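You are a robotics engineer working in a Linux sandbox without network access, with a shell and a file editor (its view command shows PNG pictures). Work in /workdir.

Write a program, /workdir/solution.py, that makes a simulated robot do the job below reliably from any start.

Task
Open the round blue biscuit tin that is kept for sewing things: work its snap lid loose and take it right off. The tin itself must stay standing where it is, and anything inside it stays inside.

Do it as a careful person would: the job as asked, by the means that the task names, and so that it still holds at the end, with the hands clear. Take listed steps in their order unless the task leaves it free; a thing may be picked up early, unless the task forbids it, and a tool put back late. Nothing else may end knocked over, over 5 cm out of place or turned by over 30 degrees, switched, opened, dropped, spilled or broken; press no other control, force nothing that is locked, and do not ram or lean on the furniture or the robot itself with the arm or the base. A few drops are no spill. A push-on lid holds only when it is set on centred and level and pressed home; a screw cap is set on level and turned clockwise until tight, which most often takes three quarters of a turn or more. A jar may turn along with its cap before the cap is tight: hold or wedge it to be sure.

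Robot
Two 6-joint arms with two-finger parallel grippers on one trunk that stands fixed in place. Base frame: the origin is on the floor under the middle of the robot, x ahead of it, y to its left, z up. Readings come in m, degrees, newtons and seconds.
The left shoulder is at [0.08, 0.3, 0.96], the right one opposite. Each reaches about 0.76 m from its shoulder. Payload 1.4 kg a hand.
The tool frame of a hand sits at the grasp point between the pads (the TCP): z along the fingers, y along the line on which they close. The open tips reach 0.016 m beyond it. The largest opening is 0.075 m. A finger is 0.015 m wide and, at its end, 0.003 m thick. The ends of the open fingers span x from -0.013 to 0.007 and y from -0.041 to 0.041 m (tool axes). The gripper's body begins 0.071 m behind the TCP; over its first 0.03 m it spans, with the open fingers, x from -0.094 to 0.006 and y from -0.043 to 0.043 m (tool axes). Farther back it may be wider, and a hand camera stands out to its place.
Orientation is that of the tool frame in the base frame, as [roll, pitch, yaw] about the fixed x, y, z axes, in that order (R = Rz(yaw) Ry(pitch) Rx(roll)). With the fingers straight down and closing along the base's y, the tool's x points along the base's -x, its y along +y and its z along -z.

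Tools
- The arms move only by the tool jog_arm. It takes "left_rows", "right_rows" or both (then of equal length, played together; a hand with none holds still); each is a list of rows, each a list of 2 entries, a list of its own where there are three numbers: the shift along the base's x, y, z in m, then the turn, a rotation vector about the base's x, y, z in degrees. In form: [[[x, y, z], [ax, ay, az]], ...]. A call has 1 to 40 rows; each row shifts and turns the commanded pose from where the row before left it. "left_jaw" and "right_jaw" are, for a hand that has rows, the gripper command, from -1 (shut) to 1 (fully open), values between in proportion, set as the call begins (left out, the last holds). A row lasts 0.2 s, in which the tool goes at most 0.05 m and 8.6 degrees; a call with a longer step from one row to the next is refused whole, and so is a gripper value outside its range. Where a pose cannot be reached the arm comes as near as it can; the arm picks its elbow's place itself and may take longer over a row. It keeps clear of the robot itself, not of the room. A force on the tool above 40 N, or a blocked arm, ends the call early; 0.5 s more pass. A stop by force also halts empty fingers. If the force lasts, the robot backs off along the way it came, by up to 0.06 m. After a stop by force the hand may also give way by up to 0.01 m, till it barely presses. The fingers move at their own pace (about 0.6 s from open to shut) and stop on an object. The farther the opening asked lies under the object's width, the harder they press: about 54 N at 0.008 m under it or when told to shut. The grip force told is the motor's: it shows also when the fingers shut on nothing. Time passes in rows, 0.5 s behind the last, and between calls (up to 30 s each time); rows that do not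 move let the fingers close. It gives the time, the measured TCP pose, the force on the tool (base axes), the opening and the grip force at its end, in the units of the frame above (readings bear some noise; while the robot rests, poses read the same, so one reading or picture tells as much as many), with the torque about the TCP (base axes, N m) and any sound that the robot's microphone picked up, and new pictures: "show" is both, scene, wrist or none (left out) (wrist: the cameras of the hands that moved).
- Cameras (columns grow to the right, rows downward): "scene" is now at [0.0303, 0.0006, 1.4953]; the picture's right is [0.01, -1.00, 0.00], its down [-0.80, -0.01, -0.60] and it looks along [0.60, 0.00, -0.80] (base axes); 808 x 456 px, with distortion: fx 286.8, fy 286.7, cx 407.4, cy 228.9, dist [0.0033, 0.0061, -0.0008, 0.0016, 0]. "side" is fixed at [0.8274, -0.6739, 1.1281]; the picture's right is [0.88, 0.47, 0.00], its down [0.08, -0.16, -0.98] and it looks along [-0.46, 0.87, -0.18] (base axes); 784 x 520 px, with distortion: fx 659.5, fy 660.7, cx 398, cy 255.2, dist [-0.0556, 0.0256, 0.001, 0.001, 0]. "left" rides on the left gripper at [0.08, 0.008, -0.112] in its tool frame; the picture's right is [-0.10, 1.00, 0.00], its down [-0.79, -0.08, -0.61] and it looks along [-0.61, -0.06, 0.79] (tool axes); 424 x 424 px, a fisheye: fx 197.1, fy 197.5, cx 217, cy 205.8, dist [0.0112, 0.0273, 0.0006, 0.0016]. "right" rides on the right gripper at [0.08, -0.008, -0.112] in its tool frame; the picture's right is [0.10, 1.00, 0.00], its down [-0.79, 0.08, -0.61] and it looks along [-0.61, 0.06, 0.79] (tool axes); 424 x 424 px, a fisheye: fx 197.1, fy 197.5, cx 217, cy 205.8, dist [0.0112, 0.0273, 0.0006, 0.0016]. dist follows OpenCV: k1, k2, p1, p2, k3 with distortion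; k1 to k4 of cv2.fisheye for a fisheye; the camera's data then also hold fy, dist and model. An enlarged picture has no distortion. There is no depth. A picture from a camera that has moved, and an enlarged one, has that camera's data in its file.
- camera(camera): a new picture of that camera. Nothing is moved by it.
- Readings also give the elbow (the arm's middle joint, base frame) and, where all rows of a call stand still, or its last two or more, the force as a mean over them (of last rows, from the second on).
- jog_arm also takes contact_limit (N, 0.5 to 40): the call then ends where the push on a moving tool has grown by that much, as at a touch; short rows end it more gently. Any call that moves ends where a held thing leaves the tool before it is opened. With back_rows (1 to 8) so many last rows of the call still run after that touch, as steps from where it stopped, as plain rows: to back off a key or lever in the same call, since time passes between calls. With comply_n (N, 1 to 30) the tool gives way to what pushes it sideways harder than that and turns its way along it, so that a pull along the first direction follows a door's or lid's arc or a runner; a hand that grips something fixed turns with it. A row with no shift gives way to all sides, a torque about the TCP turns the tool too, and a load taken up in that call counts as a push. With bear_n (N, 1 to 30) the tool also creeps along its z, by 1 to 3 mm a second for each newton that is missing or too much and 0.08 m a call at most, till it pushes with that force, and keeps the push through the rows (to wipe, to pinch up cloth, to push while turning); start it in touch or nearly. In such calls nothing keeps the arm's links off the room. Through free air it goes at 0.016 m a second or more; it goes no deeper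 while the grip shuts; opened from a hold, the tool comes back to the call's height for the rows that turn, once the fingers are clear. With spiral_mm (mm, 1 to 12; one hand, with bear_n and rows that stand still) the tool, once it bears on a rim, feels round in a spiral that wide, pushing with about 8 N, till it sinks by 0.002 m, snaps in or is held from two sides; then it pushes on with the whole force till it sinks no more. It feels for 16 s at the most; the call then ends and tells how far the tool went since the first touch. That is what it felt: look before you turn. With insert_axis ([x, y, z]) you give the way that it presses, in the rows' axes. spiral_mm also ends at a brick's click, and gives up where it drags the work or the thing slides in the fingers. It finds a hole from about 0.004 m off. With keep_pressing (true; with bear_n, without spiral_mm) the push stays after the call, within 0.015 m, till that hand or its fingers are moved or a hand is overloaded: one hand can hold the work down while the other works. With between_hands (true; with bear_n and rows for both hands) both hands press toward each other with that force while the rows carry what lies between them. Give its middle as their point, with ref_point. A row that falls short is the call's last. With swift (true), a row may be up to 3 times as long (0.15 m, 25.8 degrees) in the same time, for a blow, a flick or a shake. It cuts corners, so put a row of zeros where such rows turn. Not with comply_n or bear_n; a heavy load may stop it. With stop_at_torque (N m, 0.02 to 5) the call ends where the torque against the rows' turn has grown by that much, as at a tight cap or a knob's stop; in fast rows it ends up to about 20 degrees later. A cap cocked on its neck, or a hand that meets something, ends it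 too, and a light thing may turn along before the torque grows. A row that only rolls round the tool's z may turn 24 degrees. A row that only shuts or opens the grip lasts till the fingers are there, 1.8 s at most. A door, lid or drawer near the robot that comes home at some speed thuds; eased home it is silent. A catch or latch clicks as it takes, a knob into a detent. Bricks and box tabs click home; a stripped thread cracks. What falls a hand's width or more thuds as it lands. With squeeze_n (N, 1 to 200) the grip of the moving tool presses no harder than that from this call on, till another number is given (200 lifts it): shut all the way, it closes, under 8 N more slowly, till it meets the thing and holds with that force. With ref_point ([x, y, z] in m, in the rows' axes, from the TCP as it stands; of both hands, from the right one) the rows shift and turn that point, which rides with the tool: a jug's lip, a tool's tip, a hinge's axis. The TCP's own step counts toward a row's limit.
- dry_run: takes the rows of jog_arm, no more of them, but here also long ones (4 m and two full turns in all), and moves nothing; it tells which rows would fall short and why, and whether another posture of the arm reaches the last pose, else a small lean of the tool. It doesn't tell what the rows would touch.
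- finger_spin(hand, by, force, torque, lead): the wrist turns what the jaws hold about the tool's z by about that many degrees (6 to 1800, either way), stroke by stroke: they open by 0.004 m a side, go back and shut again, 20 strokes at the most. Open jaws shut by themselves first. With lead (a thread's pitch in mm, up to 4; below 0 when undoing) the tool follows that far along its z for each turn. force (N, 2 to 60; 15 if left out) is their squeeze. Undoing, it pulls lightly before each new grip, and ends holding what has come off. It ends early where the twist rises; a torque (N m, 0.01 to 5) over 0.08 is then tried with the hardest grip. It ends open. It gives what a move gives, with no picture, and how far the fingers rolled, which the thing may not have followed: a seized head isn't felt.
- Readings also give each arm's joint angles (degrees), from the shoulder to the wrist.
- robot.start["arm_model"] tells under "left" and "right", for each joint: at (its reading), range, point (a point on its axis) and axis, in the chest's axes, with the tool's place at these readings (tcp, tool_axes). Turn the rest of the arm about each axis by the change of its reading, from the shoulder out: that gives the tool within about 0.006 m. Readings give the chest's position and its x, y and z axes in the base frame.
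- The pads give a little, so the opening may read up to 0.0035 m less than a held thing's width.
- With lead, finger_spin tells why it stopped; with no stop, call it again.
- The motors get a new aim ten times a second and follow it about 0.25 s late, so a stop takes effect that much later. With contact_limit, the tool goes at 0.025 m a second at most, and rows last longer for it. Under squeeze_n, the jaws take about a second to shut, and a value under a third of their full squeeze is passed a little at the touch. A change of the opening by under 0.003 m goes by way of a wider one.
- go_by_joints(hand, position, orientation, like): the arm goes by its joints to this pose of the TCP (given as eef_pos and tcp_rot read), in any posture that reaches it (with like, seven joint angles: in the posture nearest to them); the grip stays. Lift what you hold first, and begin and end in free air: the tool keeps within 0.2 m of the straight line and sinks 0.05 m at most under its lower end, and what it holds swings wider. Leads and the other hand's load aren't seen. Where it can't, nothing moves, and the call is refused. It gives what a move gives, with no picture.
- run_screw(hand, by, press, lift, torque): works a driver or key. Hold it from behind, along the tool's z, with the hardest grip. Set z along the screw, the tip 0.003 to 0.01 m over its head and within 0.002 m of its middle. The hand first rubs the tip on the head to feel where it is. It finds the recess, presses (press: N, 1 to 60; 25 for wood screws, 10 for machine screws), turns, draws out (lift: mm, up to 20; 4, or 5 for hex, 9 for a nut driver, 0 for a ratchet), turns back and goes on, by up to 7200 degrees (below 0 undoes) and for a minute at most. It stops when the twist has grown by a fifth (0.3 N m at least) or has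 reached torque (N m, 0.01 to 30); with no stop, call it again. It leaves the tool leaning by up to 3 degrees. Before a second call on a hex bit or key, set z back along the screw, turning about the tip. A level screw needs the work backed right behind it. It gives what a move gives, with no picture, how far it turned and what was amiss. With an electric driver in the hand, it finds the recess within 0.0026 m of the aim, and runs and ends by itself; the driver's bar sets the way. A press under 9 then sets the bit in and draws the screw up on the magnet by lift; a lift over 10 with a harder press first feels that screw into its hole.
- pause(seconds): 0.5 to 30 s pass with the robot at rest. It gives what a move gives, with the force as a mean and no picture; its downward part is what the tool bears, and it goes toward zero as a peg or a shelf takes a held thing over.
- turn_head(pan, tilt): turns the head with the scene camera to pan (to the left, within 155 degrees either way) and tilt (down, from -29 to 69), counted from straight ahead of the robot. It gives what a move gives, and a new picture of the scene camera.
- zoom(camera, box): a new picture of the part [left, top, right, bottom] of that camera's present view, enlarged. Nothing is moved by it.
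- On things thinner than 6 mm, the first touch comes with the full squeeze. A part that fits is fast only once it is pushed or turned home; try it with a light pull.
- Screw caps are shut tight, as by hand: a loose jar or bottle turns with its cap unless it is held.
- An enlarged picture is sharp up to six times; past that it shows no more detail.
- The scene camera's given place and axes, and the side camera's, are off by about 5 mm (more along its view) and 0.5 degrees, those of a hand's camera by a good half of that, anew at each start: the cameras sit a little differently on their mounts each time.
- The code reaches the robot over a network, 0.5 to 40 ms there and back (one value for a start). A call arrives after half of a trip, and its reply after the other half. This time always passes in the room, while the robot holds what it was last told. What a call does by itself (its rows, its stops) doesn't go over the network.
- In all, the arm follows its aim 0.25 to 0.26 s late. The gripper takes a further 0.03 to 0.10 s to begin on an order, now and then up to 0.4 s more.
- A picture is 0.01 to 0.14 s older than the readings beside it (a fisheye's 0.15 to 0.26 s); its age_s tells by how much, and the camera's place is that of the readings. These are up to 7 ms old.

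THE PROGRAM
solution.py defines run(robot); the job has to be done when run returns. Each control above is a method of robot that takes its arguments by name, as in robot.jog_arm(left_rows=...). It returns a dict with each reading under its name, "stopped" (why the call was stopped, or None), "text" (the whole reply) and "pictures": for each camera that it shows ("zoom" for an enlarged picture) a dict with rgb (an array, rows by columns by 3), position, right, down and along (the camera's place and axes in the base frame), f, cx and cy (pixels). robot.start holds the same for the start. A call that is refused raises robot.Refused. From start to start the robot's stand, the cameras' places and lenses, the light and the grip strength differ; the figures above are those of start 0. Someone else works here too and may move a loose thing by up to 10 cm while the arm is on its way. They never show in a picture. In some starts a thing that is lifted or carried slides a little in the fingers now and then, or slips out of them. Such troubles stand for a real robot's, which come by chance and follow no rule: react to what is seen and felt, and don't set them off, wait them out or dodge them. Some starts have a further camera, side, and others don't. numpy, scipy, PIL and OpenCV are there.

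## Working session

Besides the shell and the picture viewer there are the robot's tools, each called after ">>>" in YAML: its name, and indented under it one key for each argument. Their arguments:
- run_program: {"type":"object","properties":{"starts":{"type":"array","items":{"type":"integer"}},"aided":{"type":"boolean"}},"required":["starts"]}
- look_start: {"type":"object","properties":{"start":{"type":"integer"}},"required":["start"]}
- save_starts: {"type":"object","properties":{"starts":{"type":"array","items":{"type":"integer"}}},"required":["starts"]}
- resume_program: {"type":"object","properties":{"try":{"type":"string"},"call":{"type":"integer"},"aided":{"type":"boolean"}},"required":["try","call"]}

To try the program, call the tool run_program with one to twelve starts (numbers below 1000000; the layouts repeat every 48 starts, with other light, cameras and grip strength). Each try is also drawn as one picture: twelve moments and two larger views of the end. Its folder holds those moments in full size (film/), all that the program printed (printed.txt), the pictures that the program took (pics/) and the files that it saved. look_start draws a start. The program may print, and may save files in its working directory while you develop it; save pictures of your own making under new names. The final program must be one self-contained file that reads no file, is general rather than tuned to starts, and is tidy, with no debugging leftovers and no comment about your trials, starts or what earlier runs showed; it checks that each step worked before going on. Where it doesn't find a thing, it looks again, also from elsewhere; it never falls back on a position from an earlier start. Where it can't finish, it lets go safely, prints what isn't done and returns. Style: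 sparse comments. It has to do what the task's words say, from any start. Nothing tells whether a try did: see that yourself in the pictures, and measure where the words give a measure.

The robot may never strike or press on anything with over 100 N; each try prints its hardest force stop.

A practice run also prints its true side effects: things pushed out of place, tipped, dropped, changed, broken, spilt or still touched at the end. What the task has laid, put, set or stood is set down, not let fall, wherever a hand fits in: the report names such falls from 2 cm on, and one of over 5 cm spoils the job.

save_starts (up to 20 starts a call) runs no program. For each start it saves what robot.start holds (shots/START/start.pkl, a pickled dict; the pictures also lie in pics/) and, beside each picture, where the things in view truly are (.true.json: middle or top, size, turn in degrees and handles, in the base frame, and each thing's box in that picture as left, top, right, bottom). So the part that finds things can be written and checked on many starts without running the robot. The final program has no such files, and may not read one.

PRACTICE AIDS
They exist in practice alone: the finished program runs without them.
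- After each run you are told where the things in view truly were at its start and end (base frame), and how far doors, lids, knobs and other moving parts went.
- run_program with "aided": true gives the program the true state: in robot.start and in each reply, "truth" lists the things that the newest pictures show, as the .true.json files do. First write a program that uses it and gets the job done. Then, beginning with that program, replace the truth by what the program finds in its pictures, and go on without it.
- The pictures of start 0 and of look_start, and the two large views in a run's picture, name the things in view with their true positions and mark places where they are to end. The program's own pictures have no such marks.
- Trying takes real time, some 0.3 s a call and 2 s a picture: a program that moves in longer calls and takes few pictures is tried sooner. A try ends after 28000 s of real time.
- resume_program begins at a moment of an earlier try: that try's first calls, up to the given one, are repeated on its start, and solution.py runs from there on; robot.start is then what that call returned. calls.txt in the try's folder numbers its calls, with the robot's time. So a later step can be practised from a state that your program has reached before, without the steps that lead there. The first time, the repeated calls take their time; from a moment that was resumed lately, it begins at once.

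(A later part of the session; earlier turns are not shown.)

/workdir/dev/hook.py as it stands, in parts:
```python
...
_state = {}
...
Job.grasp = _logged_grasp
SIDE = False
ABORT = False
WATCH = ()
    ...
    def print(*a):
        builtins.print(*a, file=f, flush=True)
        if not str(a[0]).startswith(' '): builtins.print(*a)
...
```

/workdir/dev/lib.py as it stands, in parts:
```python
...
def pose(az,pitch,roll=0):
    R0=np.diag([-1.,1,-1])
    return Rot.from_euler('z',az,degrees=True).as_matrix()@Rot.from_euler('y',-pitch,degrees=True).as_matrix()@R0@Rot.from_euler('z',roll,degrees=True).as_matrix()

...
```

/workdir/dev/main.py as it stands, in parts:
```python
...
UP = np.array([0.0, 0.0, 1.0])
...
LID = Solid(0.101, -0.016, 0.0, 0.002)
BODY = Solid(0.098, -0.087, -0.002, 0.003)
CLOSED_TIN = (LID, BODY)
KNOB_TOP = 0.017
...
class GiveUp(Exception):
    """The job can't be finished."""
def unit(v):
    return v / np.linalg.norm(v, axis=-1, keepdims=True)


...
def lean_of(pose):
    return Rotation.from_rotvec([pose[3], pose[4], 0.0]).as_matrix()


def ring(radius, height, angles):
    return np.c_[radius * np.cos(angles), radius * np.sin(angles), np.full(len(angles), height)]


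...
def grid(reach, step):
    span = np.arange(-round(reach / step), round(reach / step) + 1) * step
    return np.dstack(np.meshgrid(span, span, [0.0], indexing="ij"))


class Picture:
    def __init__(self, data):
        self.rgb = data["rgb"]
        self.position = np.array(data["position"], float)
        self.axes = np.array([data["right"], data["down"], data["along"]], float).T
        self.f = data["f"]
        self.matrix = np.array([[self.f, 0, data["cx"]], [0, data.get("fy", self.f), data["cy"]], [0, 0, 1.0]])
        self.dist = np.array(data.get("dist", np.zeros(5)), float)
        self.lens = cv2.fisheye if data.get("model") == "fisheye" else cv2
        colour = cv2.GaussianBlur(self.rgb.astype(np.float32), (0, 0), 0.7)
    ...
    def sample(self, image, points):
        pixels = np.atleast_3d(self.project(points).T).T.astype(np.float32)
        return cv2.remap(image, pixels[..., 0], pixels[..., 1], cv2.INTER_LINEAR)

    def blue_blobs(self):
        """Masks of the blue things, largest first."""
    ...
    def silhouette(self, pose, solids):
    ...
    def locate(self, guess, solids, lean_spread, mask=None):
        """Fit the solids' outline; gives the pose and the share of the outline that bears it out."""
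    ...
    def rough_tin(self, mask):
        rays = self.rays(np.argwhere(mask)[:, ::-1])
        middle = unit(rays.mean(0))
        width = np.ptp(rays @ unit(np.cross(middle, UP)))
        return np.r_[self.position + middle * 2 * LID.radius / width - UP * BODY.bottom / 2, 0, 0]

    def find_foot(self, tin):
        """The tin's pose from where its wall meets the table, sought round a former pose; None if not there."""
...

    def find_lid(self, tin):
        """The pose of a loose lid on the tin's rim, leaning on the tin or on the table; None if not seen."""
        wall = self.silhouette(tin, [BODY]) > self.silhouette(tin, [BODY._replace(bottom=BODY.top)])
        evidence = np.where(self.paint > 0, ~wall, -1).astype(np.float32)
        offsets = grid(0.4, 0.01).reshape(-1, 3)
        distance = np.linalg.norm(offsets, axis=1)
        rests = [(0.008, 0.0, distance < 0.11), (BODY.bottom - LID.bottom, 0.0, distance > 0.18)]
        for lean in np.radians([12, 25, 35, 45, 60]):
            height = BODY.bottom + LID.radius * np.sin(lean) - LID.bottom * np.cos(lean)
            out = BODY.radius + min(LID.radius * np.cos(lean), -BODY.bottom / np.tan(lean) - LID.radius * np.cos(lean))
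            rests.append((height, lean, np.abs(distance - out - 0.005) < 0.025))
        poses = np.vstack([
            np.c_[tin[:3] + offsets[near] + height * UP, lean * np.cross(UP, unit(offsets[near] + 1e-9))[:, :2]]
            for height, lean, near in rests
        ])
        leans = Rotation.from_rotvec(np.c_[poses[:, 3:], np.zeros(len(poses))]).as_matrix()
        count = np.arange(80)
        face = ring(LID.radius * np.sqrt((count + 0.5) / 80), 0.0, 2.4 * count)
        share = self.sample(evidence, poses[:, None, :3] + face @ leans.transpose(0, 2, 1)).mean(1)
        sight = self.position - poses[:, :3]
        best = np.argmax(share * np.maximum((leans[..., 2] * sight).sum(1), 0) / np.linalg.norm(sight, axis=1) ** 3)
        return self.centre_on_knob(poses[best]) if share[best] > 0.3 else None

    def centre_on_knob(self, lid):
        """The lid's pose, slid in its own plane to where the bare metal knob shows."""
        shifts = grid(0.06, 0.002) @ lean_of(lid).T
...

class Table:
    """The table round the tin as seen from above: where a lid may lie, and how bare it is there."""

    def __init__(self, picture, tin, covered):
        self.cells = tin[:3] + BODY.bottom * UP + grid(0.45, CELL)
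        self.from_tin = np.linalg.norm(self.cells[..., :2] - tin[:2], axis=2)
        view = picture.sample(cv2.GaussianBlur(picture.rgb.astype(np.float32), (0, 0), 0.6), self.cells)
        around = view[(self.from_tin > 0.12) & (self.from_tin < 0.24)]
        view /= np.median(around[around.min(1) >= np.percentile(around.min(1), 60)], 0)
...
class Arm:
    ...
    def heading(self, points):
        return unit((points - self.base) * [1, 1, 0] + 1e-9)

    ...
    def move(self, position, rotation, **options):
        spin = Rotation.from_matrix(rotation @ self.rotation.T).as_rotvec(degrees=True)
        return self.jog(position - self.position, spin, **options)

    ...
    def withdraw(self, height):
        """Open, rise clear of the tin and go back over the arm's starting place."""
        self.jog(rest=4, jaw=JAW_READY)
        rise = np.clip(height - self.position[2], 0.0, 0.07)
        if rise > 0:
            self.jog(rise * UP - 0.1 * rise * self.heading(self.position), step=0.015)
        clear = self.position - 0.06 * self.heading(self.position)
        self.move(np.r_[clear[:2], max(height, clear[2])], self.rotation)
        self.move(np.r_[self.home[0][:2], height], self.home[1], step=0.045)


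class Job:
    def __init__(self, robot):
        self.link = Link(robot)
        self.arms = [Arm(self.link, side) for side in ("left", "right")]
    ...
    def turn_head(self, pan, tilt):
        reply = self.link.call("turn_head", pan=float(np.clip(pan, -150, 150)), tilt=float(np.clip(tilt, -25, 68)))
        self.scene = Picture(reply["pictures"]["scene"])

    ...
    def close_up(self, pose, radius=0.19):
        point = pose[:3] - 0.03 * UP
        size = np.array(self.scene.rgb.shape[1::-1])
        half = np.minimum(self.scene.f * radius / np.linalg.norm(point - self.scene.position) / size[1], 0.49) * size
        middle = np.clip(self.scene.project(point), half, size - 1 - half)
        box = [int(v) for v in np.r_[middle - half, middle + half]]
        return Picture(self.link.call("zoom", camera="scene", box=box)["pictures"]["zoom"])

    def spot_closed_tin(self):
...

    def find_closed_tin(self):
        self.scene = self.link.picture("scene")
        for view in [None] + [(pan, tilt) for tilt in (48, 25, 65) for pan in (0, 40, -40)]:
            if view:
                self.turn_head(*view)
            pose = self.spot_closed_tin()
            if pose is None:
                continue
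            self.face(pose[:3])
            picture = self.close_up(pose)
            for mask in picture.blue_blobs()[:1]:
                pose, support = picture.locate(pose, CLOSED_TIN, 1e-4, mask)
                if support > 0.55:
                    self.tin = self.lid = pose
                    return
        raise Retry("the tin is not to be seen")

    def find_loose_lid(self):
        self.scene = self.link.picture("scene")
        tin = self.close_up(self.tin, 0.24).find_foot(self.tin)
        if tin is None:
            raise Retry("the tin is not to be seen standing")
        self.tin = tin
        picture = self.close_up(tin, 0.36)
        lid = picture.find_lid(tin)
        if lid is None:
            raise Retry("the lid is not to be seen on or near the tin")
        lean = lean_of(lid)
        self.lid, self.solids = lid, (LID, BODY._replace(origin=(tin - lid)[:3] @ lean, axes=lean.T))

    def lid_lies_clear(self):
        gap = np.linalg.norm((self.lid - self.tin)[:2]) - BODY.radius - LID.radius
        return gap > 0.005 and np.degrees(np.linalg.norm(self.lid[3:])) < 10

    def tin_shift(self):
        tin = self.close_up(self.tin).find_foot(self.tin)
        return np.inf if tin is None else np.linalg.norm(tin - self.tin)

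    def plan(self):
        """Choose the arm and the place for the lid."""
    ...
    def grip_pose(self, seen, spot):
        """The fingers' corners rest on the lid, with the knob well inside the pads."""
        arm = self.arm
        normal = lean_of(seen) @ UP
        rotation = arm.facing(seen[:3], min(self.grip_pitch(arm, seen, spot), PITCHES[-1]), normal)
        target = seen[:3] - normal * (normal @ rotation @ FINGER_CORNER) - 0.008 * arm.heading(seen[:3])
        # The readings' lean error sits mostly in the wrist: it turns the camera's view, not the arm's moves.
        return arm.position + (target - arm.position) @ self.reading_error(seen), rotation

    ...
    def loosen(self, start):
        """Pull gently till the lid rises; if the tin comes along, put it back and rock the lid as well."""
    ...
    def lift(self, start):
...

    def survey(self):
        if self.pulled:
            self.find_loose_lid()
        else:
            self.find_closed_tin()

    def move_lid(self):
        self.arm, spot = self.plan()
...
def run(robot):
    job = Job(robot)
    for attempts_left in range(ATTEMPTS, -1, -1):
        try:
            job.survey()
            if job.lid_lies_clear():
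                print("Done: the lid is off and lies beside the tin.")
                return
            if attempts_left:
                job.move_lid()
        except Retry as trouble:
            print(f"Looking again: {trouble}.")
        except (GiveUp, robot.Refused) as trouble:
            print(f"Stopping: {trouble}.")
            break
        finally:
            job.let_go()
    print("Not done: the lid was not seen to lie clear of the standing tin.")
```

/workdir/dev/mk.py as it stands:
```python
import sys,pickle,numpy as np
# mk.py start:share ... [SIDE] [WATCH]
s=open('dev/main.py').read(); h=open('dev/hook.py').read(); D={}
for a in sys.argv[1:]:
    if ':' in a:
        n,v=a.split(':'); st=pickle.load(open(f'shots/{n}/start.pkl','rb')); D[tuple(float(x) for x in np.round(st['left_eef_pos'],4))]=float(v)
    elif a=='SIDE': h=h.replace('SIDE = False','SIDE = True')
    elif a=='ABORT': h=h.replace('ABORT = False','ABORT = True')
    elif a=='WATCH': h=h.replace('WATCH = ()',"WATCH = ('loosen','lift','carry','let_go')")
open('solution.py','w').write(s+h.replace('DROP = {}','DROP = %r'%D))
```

View /tmp/m.png

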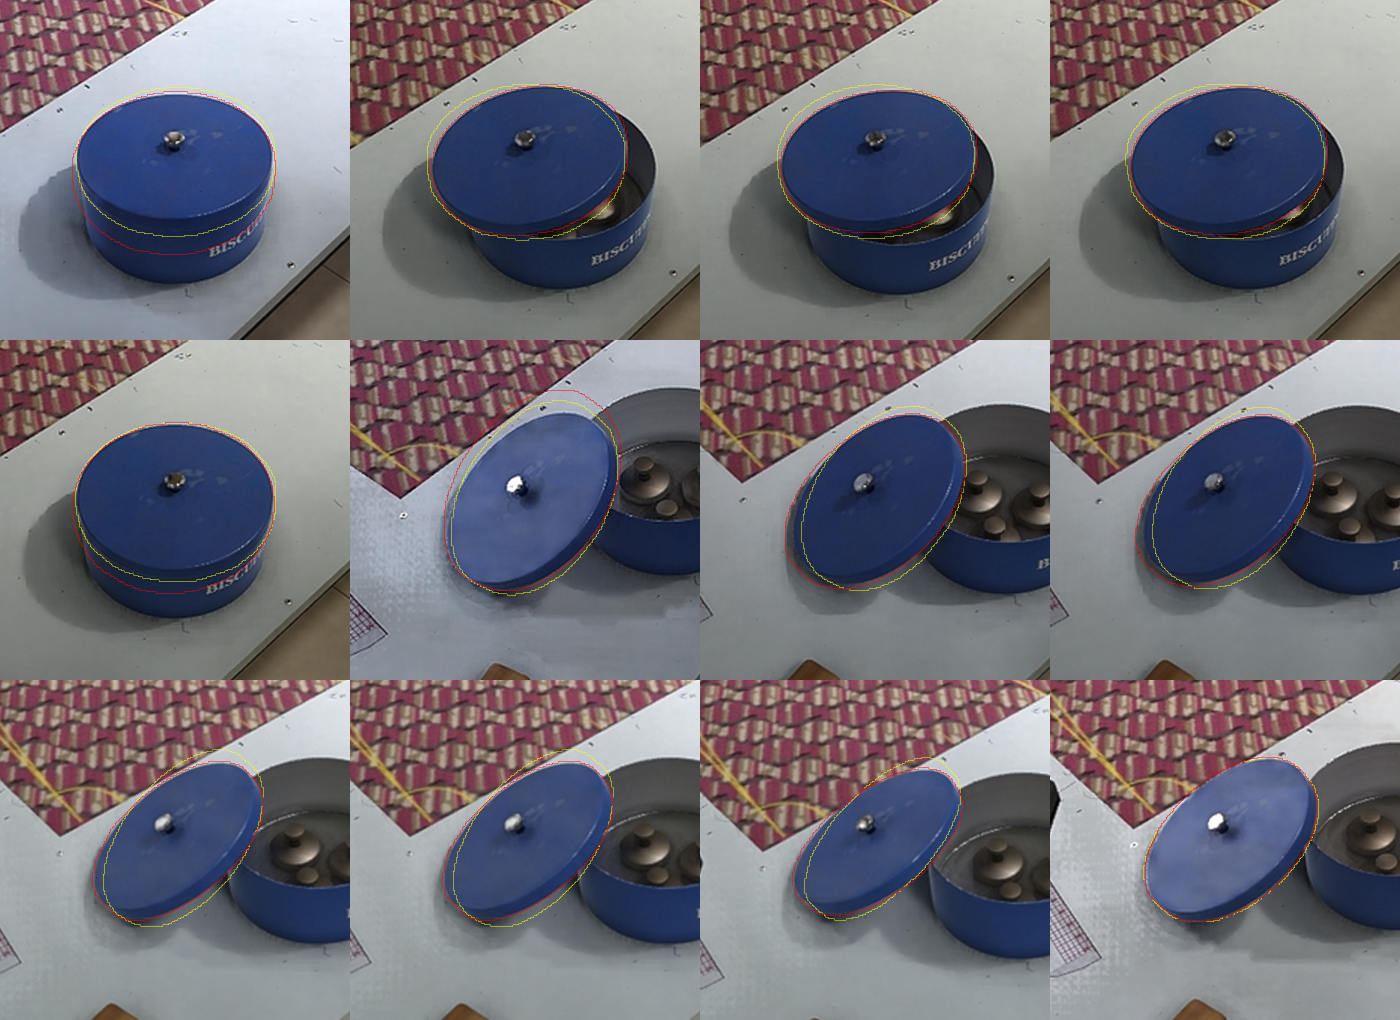

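```bash
cd /workdir && cp dev/main.py dev/main_v2.py && python3 - <<'E'
s=open('dev/main.py').read()
a=s.index('    def find_lid(self, tin):'); b=s.index('class Table:')
new='''    def find_lid(self, tin):
        """The pose of a loose lid on or near the tin; None unless both its face and its knob show."""
        wall = self.silhouette(tin, [BODY]) > self.silhouette(tin, [BODY._replace(bottom=BODY.top)])
        evidence = np.where(self.paint > 0, ~wall, -1).astype(np.float32)
        pixel = np.linalg.norm(tin[:3] - self.position) / self.f
        around, within = (cv2.GaussianBlur(self.blue, (0, 0), radius / pixel) for radius in (0.012, 0.005))
        bare_metal = (around - within) / np.median(self.blue[self.paint > 0])
        count = np.arange(150)
        face = ring(LID.radius * np.sqrt((count + 0.5) / len(count)), 0.0, 2.4 * count)

        offset = np.zeros(3)
        for reach, step, knob_weight in ((0.42, 0.01, 0.0), (0.036, 0.002, 1.0)):
            offsets = offset + grid(reach, step).reshape(-1, 3)
            poses = tin + resting_poses(offsets)
            leans = lean_of(poses)
            share = self.sample(evidence, poses[:, None, :3] + face @ leans.transpose(0, 2, 1)).mean(1)
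            sight = self.position - poses[:, :3]
            size = np.maximum((leans[..., 2] * sight).sum(1), 0) / np.linalg.norm(sight, axis=1) ** 3
            knob = self.sample(bare_metal, poses[:, None, :3] + KNOB_TOP * leans[:, None, :, 2])[:, 0]
            best = np.argmax(share * size / size.max() + knob_weight * knob)
            offset = offsets[best]
        return poses[best] if share[best] > 0.3 and knob[best] > 0.12 else None


'''
s=s[:a]+new+s[b:]
s=s.replace('''    return Rotation.from_rotvec([pose[3], pose[4], 0.0]).as_matrix()
''','''    return Rotation.from_rotvec(pose[..., 3:] @ np.eye(2, 3)).as_matrix()
''')
s=s.replace('''class Picture:
''','''def resting_poses(offsets):
    """How a loose lid lies at these offsets from the tin's axis: as low as the rim and the table let it."""
    distances, leans = np.arange(0, 0.21, 0.002), np.radians(np.arange(50.0))
    sin, cos = np.sin(leans), np.cos(leans)
    rim = ring(BODY.radius, BODY.top, np.linspace(0, np.pi, 200))[:, :, None, None]
    along = (rim[:, 0] - distances[:, None]) / cos
    out = np.hypot(along, rim[:, 1])
    depth = np.select([out < BODY.radius + 0.001, out < LID.radius], [-BODY.top, -LID.bottom], -1.0)
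    on_rim = (BODY.top + along * sin + depth / cos).max(0)
    heights = np.maximum(on_rim, BODY.bottom + LID.radius * sin - LID.bottom * cos)
    distance = np.linalg.norm(offsets, axis=1)
    height, lean = (np.interp(distance, distances, v)[:, None] for v in (heights.min(1), leans[heights.argmin(1)]))
    return np.c_[offsets + height * UP, lean * np.cross(UP, unit(offsets + 1e-9))[:, :2]]


class Picture:
''')
open('dev/main.py','w').write(s)
E
cat > dev/t10.py <<'E'
import sys,pickle,glob,time,numpy as np
sys.path.insert(0,'dev')
from main import *
np.set_printoptions(precision=4,suppress=True,linewidth=200)
d=np.array([0,.002,.004,.006,.01,.02,.035,.06,.09,.1,.11,.12,.14,.153,.162,.178,.19,.196,.2,.3])
p=resting_poses(np.c_[d,0*d,0*d]); print(np.c_[d,p[:,2]+.888,np.degrees(p[:,4])].T)
for d in sorted(sum([glob.glob(a) for a in sys.argv[1:]],[])):
    L=pickle.load(open(d+'/log.pkl','rb'))
    z=Picture(L[2]['P']); m=z.blue_blobs()[0]; tin,_=z.locate(z.rough_tin(m),CLOSED_TIN,1e-4,m)
    off=tin[:3]-[t for t in L[0]['truth'] if t['name']=='lid'][0]['centre']
    for i,e in enumerate(L):
        if e['tag']=='find_loose_lid':
            tin=Picture(L[i+1]['P']).find_foot(tin); P=Picture(L[i+2]['P'])
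            T=[t for t in L[i+2]['truth'] if t['name']=='lid'][0]
            t=time.time(); lid=P.find_lid(tin)
            print(d[5:],'true',T['centre'],T['tilt'],'| err',None if lid is None else (lid[:3]-off-T['centre'],np.degrees(lid[3:]).round()),'%.1fs'%(time.time()-t))
            lean=lean_of(lid); solids=(LID, BODY._replace(origin=(tin - lid)[:3] @ lean, axes=lean.T)); guess,sp=lid,0.1
            for f in L[i+3:]:
                if f['tag']=='find_loose_lid': break
                if f['tag']=='see_from_hand':
                    H=Picture(f['P']); guess,s=H.locate(guess,solids,sp,H.blue_blobs()[0]); sp=0.01
                    print('      hand',guess[:3]-T['centre'],np.degrees(guess-lid)[3:].round(1),'%.2f'%s)
E
python3 dev/t10.py 'runs/015_*'
```

```text
[[ 0.      0.002   0.004   0.006   0.01    0.02    0.035   0.06    0.09    0.1     0.11    0.12    0.14    0.153   0.162   0.178   0.19    0.196   0.2     0.3   ]
 [ 0.888   0.8979  0.8993  0.8998  0.9002  0.8999  0.8989  0.8961  0.8902  0.8868  0.8785  0.873   0.8665  0.8642  0.8632  0.8611  0.8582  0.841   0.817   0.817 ]
 [ 0.      5.      6.      7.      7.      8.      9.     11.     15.     48.     40.     35.     30.     29.     28.     27.     25.     14.      0.      0.    ]]
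015_start19 true [0.68, 0.0, 0.894] 4 | err (array([-0.003 , -0.001 ,  0.0039]), array([5., 0.])) 0.7s
      hand [ 0.0009 -0.0044  0.0026] [-5.1  6.1] 0.58
      hand [ 0.0014 -0.0027  0.0028] [-6.2  5.8] 0.55
015_start19 true [0.679, 0.237, 0.817] 0 | err (array([-0.002,  0.001,  0.   ]), array([0., 0.])) 0.5s
015_start20 true [0.615, 0.034, 0.898] 9 | err (array([-0.003 , -0.003 ,  0.0012]), array([-9.,  2.])) 0.8s
      hand [-0.0016 -0.007   0.0051] [0.6 0. ] 0.91
      hand [-0.0017 -0.0072  0.0056] [ 0.3 -0.1] 0.93
015_start20 true [0.622, 0.022, 0.898] 8 | err (array([-0.004 , -0.001 ,  0.0018]), array([-7.,  4.])) 0.4s
      hand [-0.0024 -0.0063  0.0053] [ 1.5 -0.7] 0.77
      hand [-0.0022 -0.0009  0.0053] [ 1.5 -0.5] 0.57
015_start20 true [0.615, 0.022, 0.898] 8 | err (array([-0.005 , -0.001 ,  0.0019]), array([-8.,  2.])) 0.7s
      hand [-0.0027 -0.0065  0.0048] [1.2 0.2] 0.89
      hand [-0.0022 -0.0014  0.0049] [1.2 0.4] 0.62
015_start20 true [0.606, 0.001, 0.889] 0 | err (array([ 0.   ,  0.   , -0.001]), array([0., 0.])) 0.4s
      hand [ 0.0015 -0.005   0.0036] [-0.5 -1.6] 0.95
      hand [ 0.0023 -0.0039  0.0051] [-0.  -1.1] 0.68
015_start20 true [0.609, 0.236, 0.817] 0 | err (array([0.   , 0.002, 0.   ]), array([0., 0.])) 0.8s
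015_start21 true [0.657, 0.083, 0.862] 28 | err (array([-0.002 , -0.001 ,  0.0026]), array([-29.,  -4.])) 0.5s
      hand [-0.0006 -0.0025 -0.0014] [-2.2  1.5] 0.87
      hand [0.0022 0.0005 0.0019] [-2.  1.] 0.70
015_start21 true [0.657, 0.164, 0.817] 0 | err (array([-0.003,  0.   ,  0.   ]), array([0., 0.])) 0.7s
015_start22 true [0.624, 0.105, 0.864] 30 | err (array([-0.004 , -0.001 ,  0.0027]), array([-31.,  -4.])) 0.4s
      hand [0.002  0.0058 0.0139] [-2.2  1.4] 0.67
      hand [0.0047 0.0007 0.0102] [-0.4 -0.1] 0.60
015_start22 true [0.627, 0.111, 0.864] 29 | err (array([-0.006 , -0.003 ,  0.0023]), array([-30.,  -3.])) 0.6s
      hand [0.     0.0063 0.0139] [-2.2  1.9] 0.61
      hand [0.0028 0.0007 0.0098] [-0.4  0.1] 0.62
015_start22 true [0.625, 0.218, 0.818] 1 | err (array([-0.001,  0.003, -0.001]), array([0., 0.])) 0.5s
015_start23 true [0.71, 0.19, 0.862] 28 | err (array([-0.004 , -0.002 ,  0.0024]), array([-29.,  -1.])) 0.8s
      hand [-0.0023  0.0033 -0.0045] [2.6 3.1] 0.66
      hand [ 0.0015  0.0003 -0.0058] [2.3 2. ] 0.59
      hand [ 0.0031  0.001  -0.007 ] [2.3 1.5] 0.64
015_start23 true [0.71, 0.19, 0.862] 28 | err (array([-0.004 , -0.002 ,  0.0024]), array([-29.,  -1.])) 0.4s
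      hand [-0.0015  0.0013 -0.0043] [3.  2.9] 0.69
      hand [ 0.0016  0.     -0.0055] [2.3 2. ] 0.58
      hand [ 0.0032  0.0009 -0.0069] [2.2 1.5] 0.63
015_start23 true [0.733, 0.197, 0.861] 27 | err (array([-0.003 , -0.003 ,  0.0029]), array([-28.,   4.])) 0.7s
      hand [-0.0003 -0.0006 -0.0051] [2.9 1.8] 0.62
      hand [ 0.0006 -0.0028 -0.0016] [2.6 1.6] 0.51
015_start23 true [0.723, 0.272, 0.817] 0 | err (array([-0.001,  0.002,  0.   ]), array([0., 0.])) 0.4s
015_start24 true [0.667, 0.178, 0.86] 26 | err (array([-0.008 , -0.002 ,  0.0012]), array([-27.,  -3.])) 0.6s
      hand [-0.0055  0.0029  0.0153] [1.1 4.1] 0.63
      hand [-0.0128  0.0059  0.0137] [0.9 4.2] 0.44
015_start24 true [0.664, 0.243, 0.817] 0 | err (array([-0.007, -0.001,  0.   ]), array([0., 0.])) 0.5s
```

```bash
cd /workdir && cat > dev/t11.py <<'E'
import sys,pickle,glob,numpy as np,cv2
from PIL import Image,ImageDraw
tiles=[]
for d in sorted(sum([glob.glob(a) for a in sys.argv[1:]],[])):
    L=pickle.load(open(d+'/log.pkl','rb'))
    for e in L:
        if e['tag']=='_logged_grasp' and e['cam']=='zoom':
            im=Image.fromarray(e['P']['rgb']).resize((400,266)); ImageDraw.Draw(im).text((3,3),d,fill=(255,255,0)); tiles.append(np.array(im))
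while len(tiles)%3: tiles.append(tiles[0]*0)
Image.fromarray(np.vstack([np.hstack(tiles[i:i+3]) for i in range(0,len(tiles),3)])).save('/tmp/m.png')
E
python3 dev/t11.py 'runs/015_*'
```

```text
(no output)
```

View /tmp/m.png

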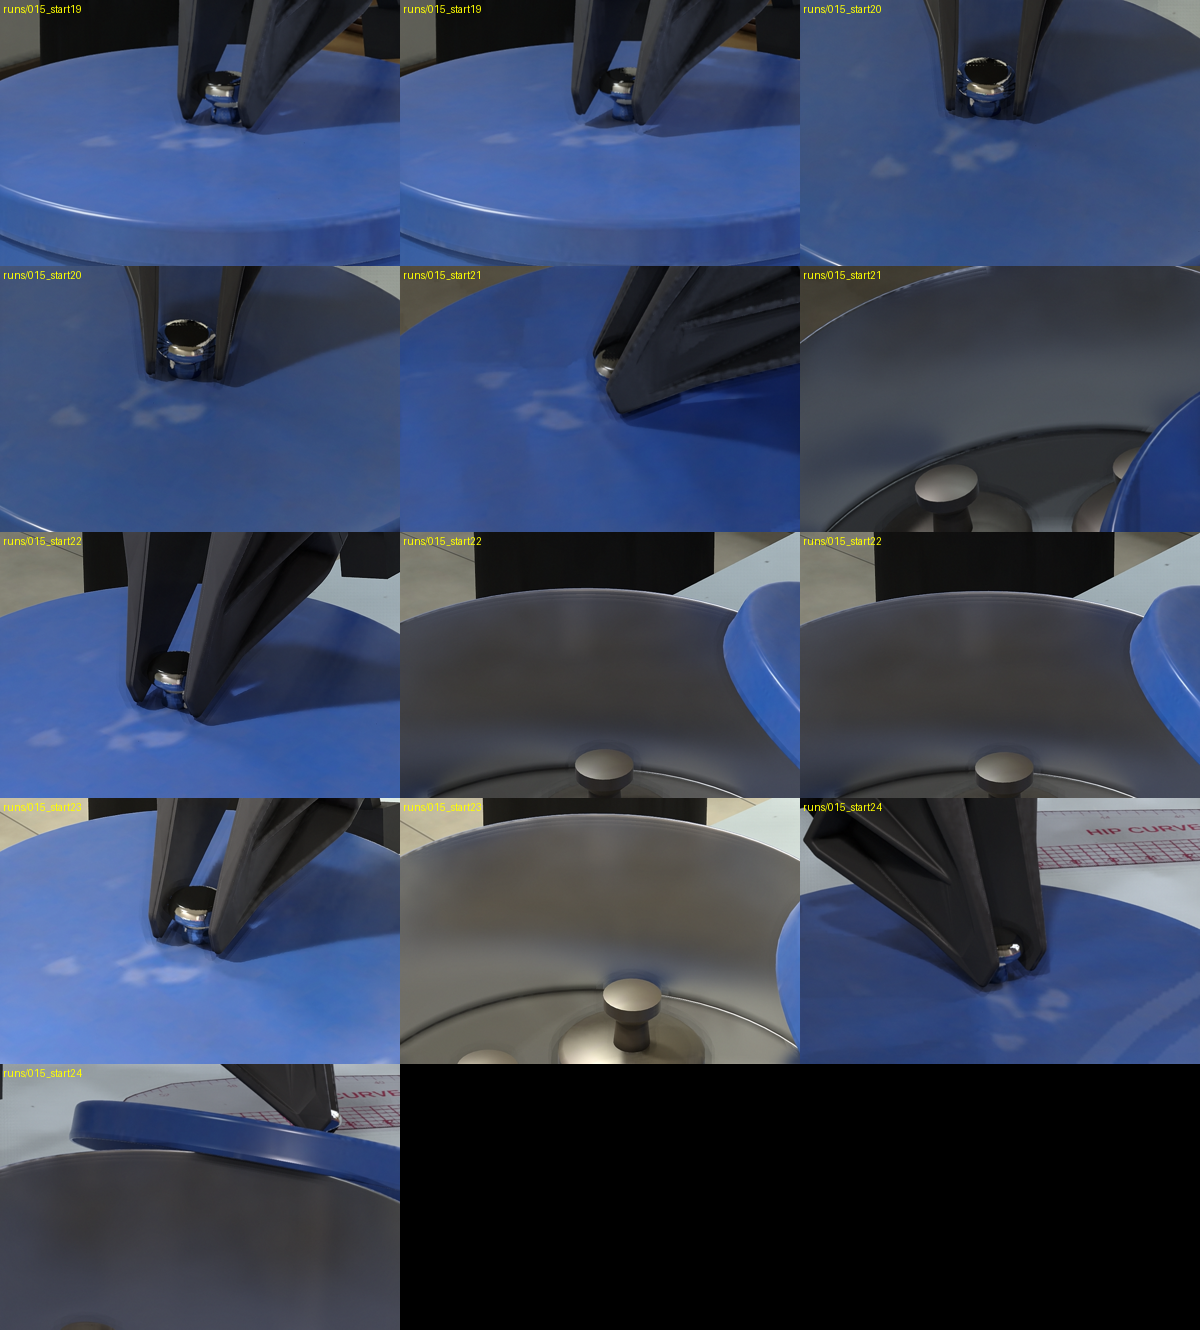

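```bash
cd /workdir && python3 - <<'E'
s=open('dev/main.py').read()
def rep(a,b):
    global s
    assert s.count(a)==1,(a,s.count(a)); s=s.replace(a,b)
rep('- 0.008 * arm.heading(seen[:3])','- 0.007 * arm.heading(seen[:3])')
rep('distances, leans = np.arange(0, 0.21, 0.002), np.radians(np.arange(50.0))','distances, leans = np.r_[0, np.arange(0.012, 0.21, 0.002)], np.radians(np.arange(50.0))')
a=s.index('    def find_closed_tin(self):'); b=s.index('    def lid_lies_clear(self):')
s=s[:a]+'''    def find_closed_tin(self):
        pose = self.spot_closed_tin()
        if pose is None:
            return False
        self.face(pose[:3])
        picture = self.close_up(pose)
        for mask in picture.blue_blobs()[:1]:
            pose, support = picture.locate(pose, CLOSED_TIN, 1e-4, mask)
            if support > 0.55:
                self.tin = self.lid = pose
                return True
        return False

    def find_loose_lid(self):
        tin = self.close_up(self.tin, 0.24).find_foot(self.tin)
        lid = None if tin is None else self.close_up(tin, 0.36).find_lid(tin)
        if lid is None:
            return False
        lean = lean_of(lid)
        self.tin, self.lid = tin, lid
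        self.solids = LID, BODY._replace(origin=(tin - lid)[:3] @ lean, axes=lean.T)
        return True

    def survey(self):
        """Find the tin and its lid; failing that, take the hands out of the way and look round."""
        find = self.find_loose_lid if self.pulled else self.find_closed_tin
        self.scene = self.link.picture("scene")
        if find():
            return
        for arm in self.arms:
            arm.stand_aside()
        for tilt in (48, 25, 65):
            for pan in (0, 35, -35):
                self.turn_head(pan, tilt)
                if find():
                    return
        raise GiveUp("the standing tin and its lid are not both to be seen")

'''+s[b:]
rep('''    def survey(self):
        if self.pulled:
            self.find_loose_lid()
        else:
            self.find_closed_tin()

''','')
rep('''        self.move(np.r_[self.home[0][:2], height], self.home[1], step=0.045)
''','''        self.move(np.r_[self.home[0][:2], height], self.home[1], step=0.045)

    def stand_aside(self):
        place, rotation = self.home
        self.move(place + [-0.05, 0.12 * np.sign(place[1]), 0.18], rotation)
''')
rep('''    print("Not done: the lid was not seen to lie clear of the standing tin.")''','''    print("Not done:", "the lid was not seen to lie clear of the tin." if job.pulled else "the tin is still shut.")''')
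open('dev/main.py','w').write(s)

h=open('dev/hook.py').read()
if 'FAULT' not in h:
    h=h.replace('SIDE = False\n','''FAULT = {}
def _fault(job, name):
    key = tuple(np.round(job.link.robot.start['left_eef_pos'], 4))
    if name in FAULT.get(key, '') and not _state.get(name):
        _state[name] = True; return True
_fc, _fl, _ap, _lo = Job.find_closed_tin, Job.find_loose_lid, Job.approach, Job.loosen
def _fc2(self):
    if _fault(self, 'blind1'): return False
    ok = _fc(self)
    if _fault(self, 'moved'): self.tin = self.lid = self.tin + [0.05, -0.08, 0, 0, 0]
    if _fault(self, 'nudge'): self.tin = self.lid = self.tin + [-0.03, 0.03, 0, 0, 0]
    return ok
Job.find_closed_tin = _fc2
Job.find_loose_lid = lambda self: False if _fault(self, 'blind2') else _fl(self)
def _lo2(self, start):
    if _fault(self, 'rock'):
        _state['rock3'] = True
        import inspect, textwrap
        src = ROCK_SRC.replace('(0, 3, 6)', '(6, 6)'); ns = {}; exec(src, globals(), ns); return ns['loosen'](self, start)
    return _lo(self, start)
Job.loosen = _lo2
ROCK_SRC = ''
SIDE = False
''',1)
    open('dev/hook.py','w').write(h)
    m=open('dev/mk.py').read()
    m=m.replace("D={}","D={}; F={}").replace("    elif a=='SIDE'","    elif '=' in a:\n        n,v=a.split('='); st=pickle.load(open(f'shots/{n}/start.pkl','rb')); F[tuple(float(x) for x in np.round(st['left_eef_pos'],4))]=v\n    elif a=='SIDE'")
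    m=m.replace("open('solution.py','w')","import textwrap\nh=h.replace('FAULT = {}','FAULT = %r'%F).replace(\"ROCK_SRC = ''\",'ROCK_SRC = %r'%textwrap.dedent(s[s.index('    def loosen('):s.index('    def lift(')]))\nopen('solution.py','w')")
    open('dev/mk.py','w').write(m)
E
python3 dev/mk.py 25:0.15 26:0.3 27:0.55 28:0.07 29=blind1,blind2 30=moved 31=rock 33=nudge && python3 -c "import solution" && python3 dev/t10.py 'runs/015_start19' | tail -4
```

```text
015_start19 true [0.68, 0.0, 0.894] 4 | err (array([ 0.001,  0.001, -0.002]), array([-0.,  3.])) 0.7s
      hand [ 0.0017 -0.0055 -0.    ] [-1.6  2.5] 0.68
      hand [ 0.002  -0.0029  0.0022] [-1.6  2.8] 0.57
015_start19 true [0.679, 0.237, 0.817] 0 | err (array([-0.002,  0.001,  0.   ]), array([0., 0.])) 0.5s
```

>>> run_program:
  starts: [25,26,27,28,29,30,31,33]
  aided: true

```text
start 25: the program ran to its end; ended at 91 s after 82 calls; force stops 0; side effects: none; picture: runs/016_start25/film.png
truly, at the start (base frame, m): biscuit tin middle [0.679, -0.071, 0.842], turned -45.0 degrees; clothes brush middle [0.414, 0.138, 0.816], turned -33.0 degrees; curved ruler middle [0.743, 0.426, 0.801], turned -52.0 degrees; lid middle [0.679, -0.071, 0.888], turned -45.0 degrees
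truly, at the end (base frame, m): biscuit tin middle [0.675, -0.069, 0.842], turned -45.0 degrees; clothes brush middle [0.414, 0.138, 0.816], turned -33.0 degrees; lid middle [0.645, 0.157, 0.817], turned -35.0 degrees; pattern weight middle [0.636, -0.059, 0.823], turned -45.0 degrees; pattern weight middle [0.686, -0.108, 0.823], turned -45.0 degrees; curved ruler middle [0.743, 0.426, 0.801], turned -52.0 degrees; pattern weight middle [0.703, -0.041, 0.823], turned -45.0 degrees
Looking again: the lid slipped out of the fingers.
Done: the lid is off and lies beside the tin.

start 26: the program ran to its end; ended at 90 s after 79 calls; force stops 0; side effects: none; picture: runs/016_start26/film.png
truly, at the start (base frame, m): biscuit tin middle [0.643, -0.035, 0.842], turned -45.0 degrees; clothes brush middle [0.378, 0.173, 0.816], turned -33.0 degrees; curved ruler middle [0.708, 0.461, 0.801], turned -52.0 degrees; lid middle [0.643, -0.035, 0.888], turned -45.0 degrees
truly, at the end (base frame, m): biscuit tin middle [0.643, -0.035, 0.842], turned -45.0 degrees; clothes brush middle [0.378, 0.173, 0.816], turned -33.0 degrees; lid middle [0.622, 0.208, 0.817], turned -57.0 degrees; pattern weight middle [0.653, -0.074, 0.823], turned -45.0 degrees; pattern weight middle [0.604, -0.025, 0.823], turned -45.0 degrees; curved ruler middle [0.708, 0.461, 0.801], turned -52.0 degrees; pattern weight middle [0.671, -0.007, 0.823], turned -45.0 degrees
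Looking again: the lid slipped out of the fingers.
Done: the lid is off and lies beside the tin.

start 27: the program ran to its end; ended at 97 s after 85 calls; force stops 0; side effects: none; picture: runs/016_start27/film.png
truly, at the start (base frame, m): biscuit tin middle [0.714, 0.035, 0.842], turned -45.0 degrees; clothes brush middle [0.449, 0.244, 0.816], turned -33.0 degrees; lid middle [0.714, 0.035, 0.888], turned -45.0 degrees; curved ruler middle [0.778, 0.532, 0.801], turned -52.0 degrees
truly, at the end (base frame, m): biscuit tin middle [0.709, 0.037, 0.842], turned -45.0 degrees; clothes brush middle [0.449, 0.244, 0.816], turned -33.0 degrees; lid middle [0.722, 0.287, 0.817], turned -53.0 degrees; pattern weight middle [0.67, 0.048, 0.823], turned -45.0 degrees; pattern weight middle [0.72, -0.002, 0.823], turned -45.0 degrees
Looking again: the lid slipped out of the fingers.
Done: the lid is off and lies beside the tin.

start 28: the program ran to its end; ended at 110 s after 96 calls; force stops 0; side effects: none; picture: runs/016_start28/film.png
truly, at the start (base frame, m): biscuit tin middle [0.679, 0.0, 0.842], turned -45.0 degrees; clothes brush middle [0.414, 0.209, 0.816], turned -33.0 degrees; curved ruler middle [0.743, 0.497, 0.801], turned -52.0 degrees; lid middle [0.679, 0.0, 0.888], turned -45.0 degrees
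truly, at the end (base frame, m): biscuit tin middle [0.675, 0.001, 0.842], turned -44.0 degrees; clothes brush middle [0.414, 0.209, 0.816], turned -33.0 degrees; lid middle [0.671, 0.234, 0.817], turned -25.0 degrees; pattern weight middle [0.687, -0.038, 0.823], turned -44.0 degrees; pattern weight middle [0.636, 0.011, 0.823], turned -44.0 degrees; curved ruler middle [0.743, 0.497, 0.801], turned -52.0 degrees
Looking again: the fingers didn't get down beside the knob.
Looking again: the lid slipped out of the fingers.
Done: the lid is off and lies beside the tin.

start 29: the program ran to its end; ended at 57 s after 52 calls; force stops 0; side effects: none; picture: runs/016_start29/film.png
truly, at the start (base frame, m): biscuit tin middle [0.643, -0.035, 0.842], turned -45.0 degrees; clothes brush middle [0.378, 0.173, 0.816], turned -33.0 degrees; curved ruler middle [0.708, 0.461, 0.801], turned -52.0 degrees; lid middle [0.643, -0.035, 0.888], turned -45.0 degrees
truly, at the end (base frame, m): biscuit tin middle [0.64, -0.034, 0.842], turned -45.0 degrees; clothes brush middle [0.378, 0.173, 0.816], turned -33.0 degrees; lid middle [0.619, 0.189, 0.817], turned -26.0 degrees; curved ruler middle [0.708, 0.461, 0.801], turned -52.0 degrees; pattern weight middle [0.601, -0.023, 0.823], turned -45.0 degrees; pattern weight middle [0.668, -0.005, 0.823], turned -45.0 degrees
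Done: the lid is off and lies beside the tin.

start 30: the program ran to its end; ended at 61 s after 55 calls; force stops 0; side effects: none; picture: runs/016_start30/film.png
truly, at the start (base frame, m): biscuit tin middle [0.714, 0.035, 0.842], turned -45.0 degrees; clothes brush middle [0.449, 0.244, 0.816], turned -33.0 degrees; lid middle [0.714, 0.035, 0.888], turned -45.0 degrees; curved ruler middle [0.778, 0.532, 0.801], turned -52.0 degrees
truly, at the end (base frame, m): biscuit tin middle [0.708, 0.038, 0.842], turned -45.0 degrees; clothes brush middle [0.449, 0.244, 0.816], turned -33.0 degrees; lid middle [0.719, 0.267, 0.817], turned -24.0 degrees; pattern weight middle [0.669, 0.048, 0.823], turned -45.0 degrees; pattern weight middle [0.719, -0.001, 0.823], turned -45.0 degrees; pattern weight middle [0.736, 0.066, 0.823], turned -45.0 degrees
Looking again: no arm reaches both the knob and a free place for the lid.
Done: the lid is off and lies beside the tin.

start 31: the program ran to its end; ended at 50 s after 43 calls; force stops 0; side effects: none; picture: runs/016_start31/film.png
truly, at the start (base frame, m): biscuit tin middle [0.679, 0.0, 0.842], turned -45.0 degrees; clothes brush middle [0.414, 0.209, 0.816], turned -33.0 degrees; curved ruler middle [0.743, 0.497, 0.801], turned -52.0 degrees; lid middle [0.679, 0.0, 0.888], turned -45.0 degrees
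truly, at the end (base frame, m): biscuit tin middle [0.678, 0.0, 0.842], turned -45.0 degrees; clothes brush middle [0.414, 0.209, 0.816], turned -33.0 degrees; lid middle [0.672, 0.225, 0.817], turned -27.0 degrees; pattern weight middle [0.689, -0.039, 0.823], turned -45.0 degrees; pattern weight middle [0.639, 0.01, 0.823], turned -45.0 degrees; curved ruler middle [0.743, 0.497, 0.801], turned -52.0 degrees
Done: the lid is off and lies beside the tin.

start 33: the program ran to its end; ended at 70 s after 61 calls; force stops 0; side effects: none; picture: runs/016_start33/film.png
truly, at the start (base frame, m): biscuit tin middle [0.714, 0.035, 0.842], turned -45.0 degrees; clothes brush middle [0.449, 0.244, 0.816], turned -33.0 degrees; lid middle [0.714, 0.035, 0.888], turned -45.0 degrees; curved ruler middle [0.778, 0.532, 0.801], turned -52.0 degrees
truly, at the end (base frame, m): biscuit tin middle [0.711, 0.035, 0.842], turned -45.0 degrees; clothes brush middle [0.449, 0.244, 0.816], turned -33.0 degrees; lid middle [0.721, 0.264, 0.817], turned -26.0 degrees; pattern weight middle [0.672, 0.046, 0.823], turned -45.0 degrees; pattern weight middle [0.722, -0.004, 0.823], turned -45.0 degrees
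Looking again: the tin is no longer where it was.
Done: the lid is off and lies beside the tin.
```

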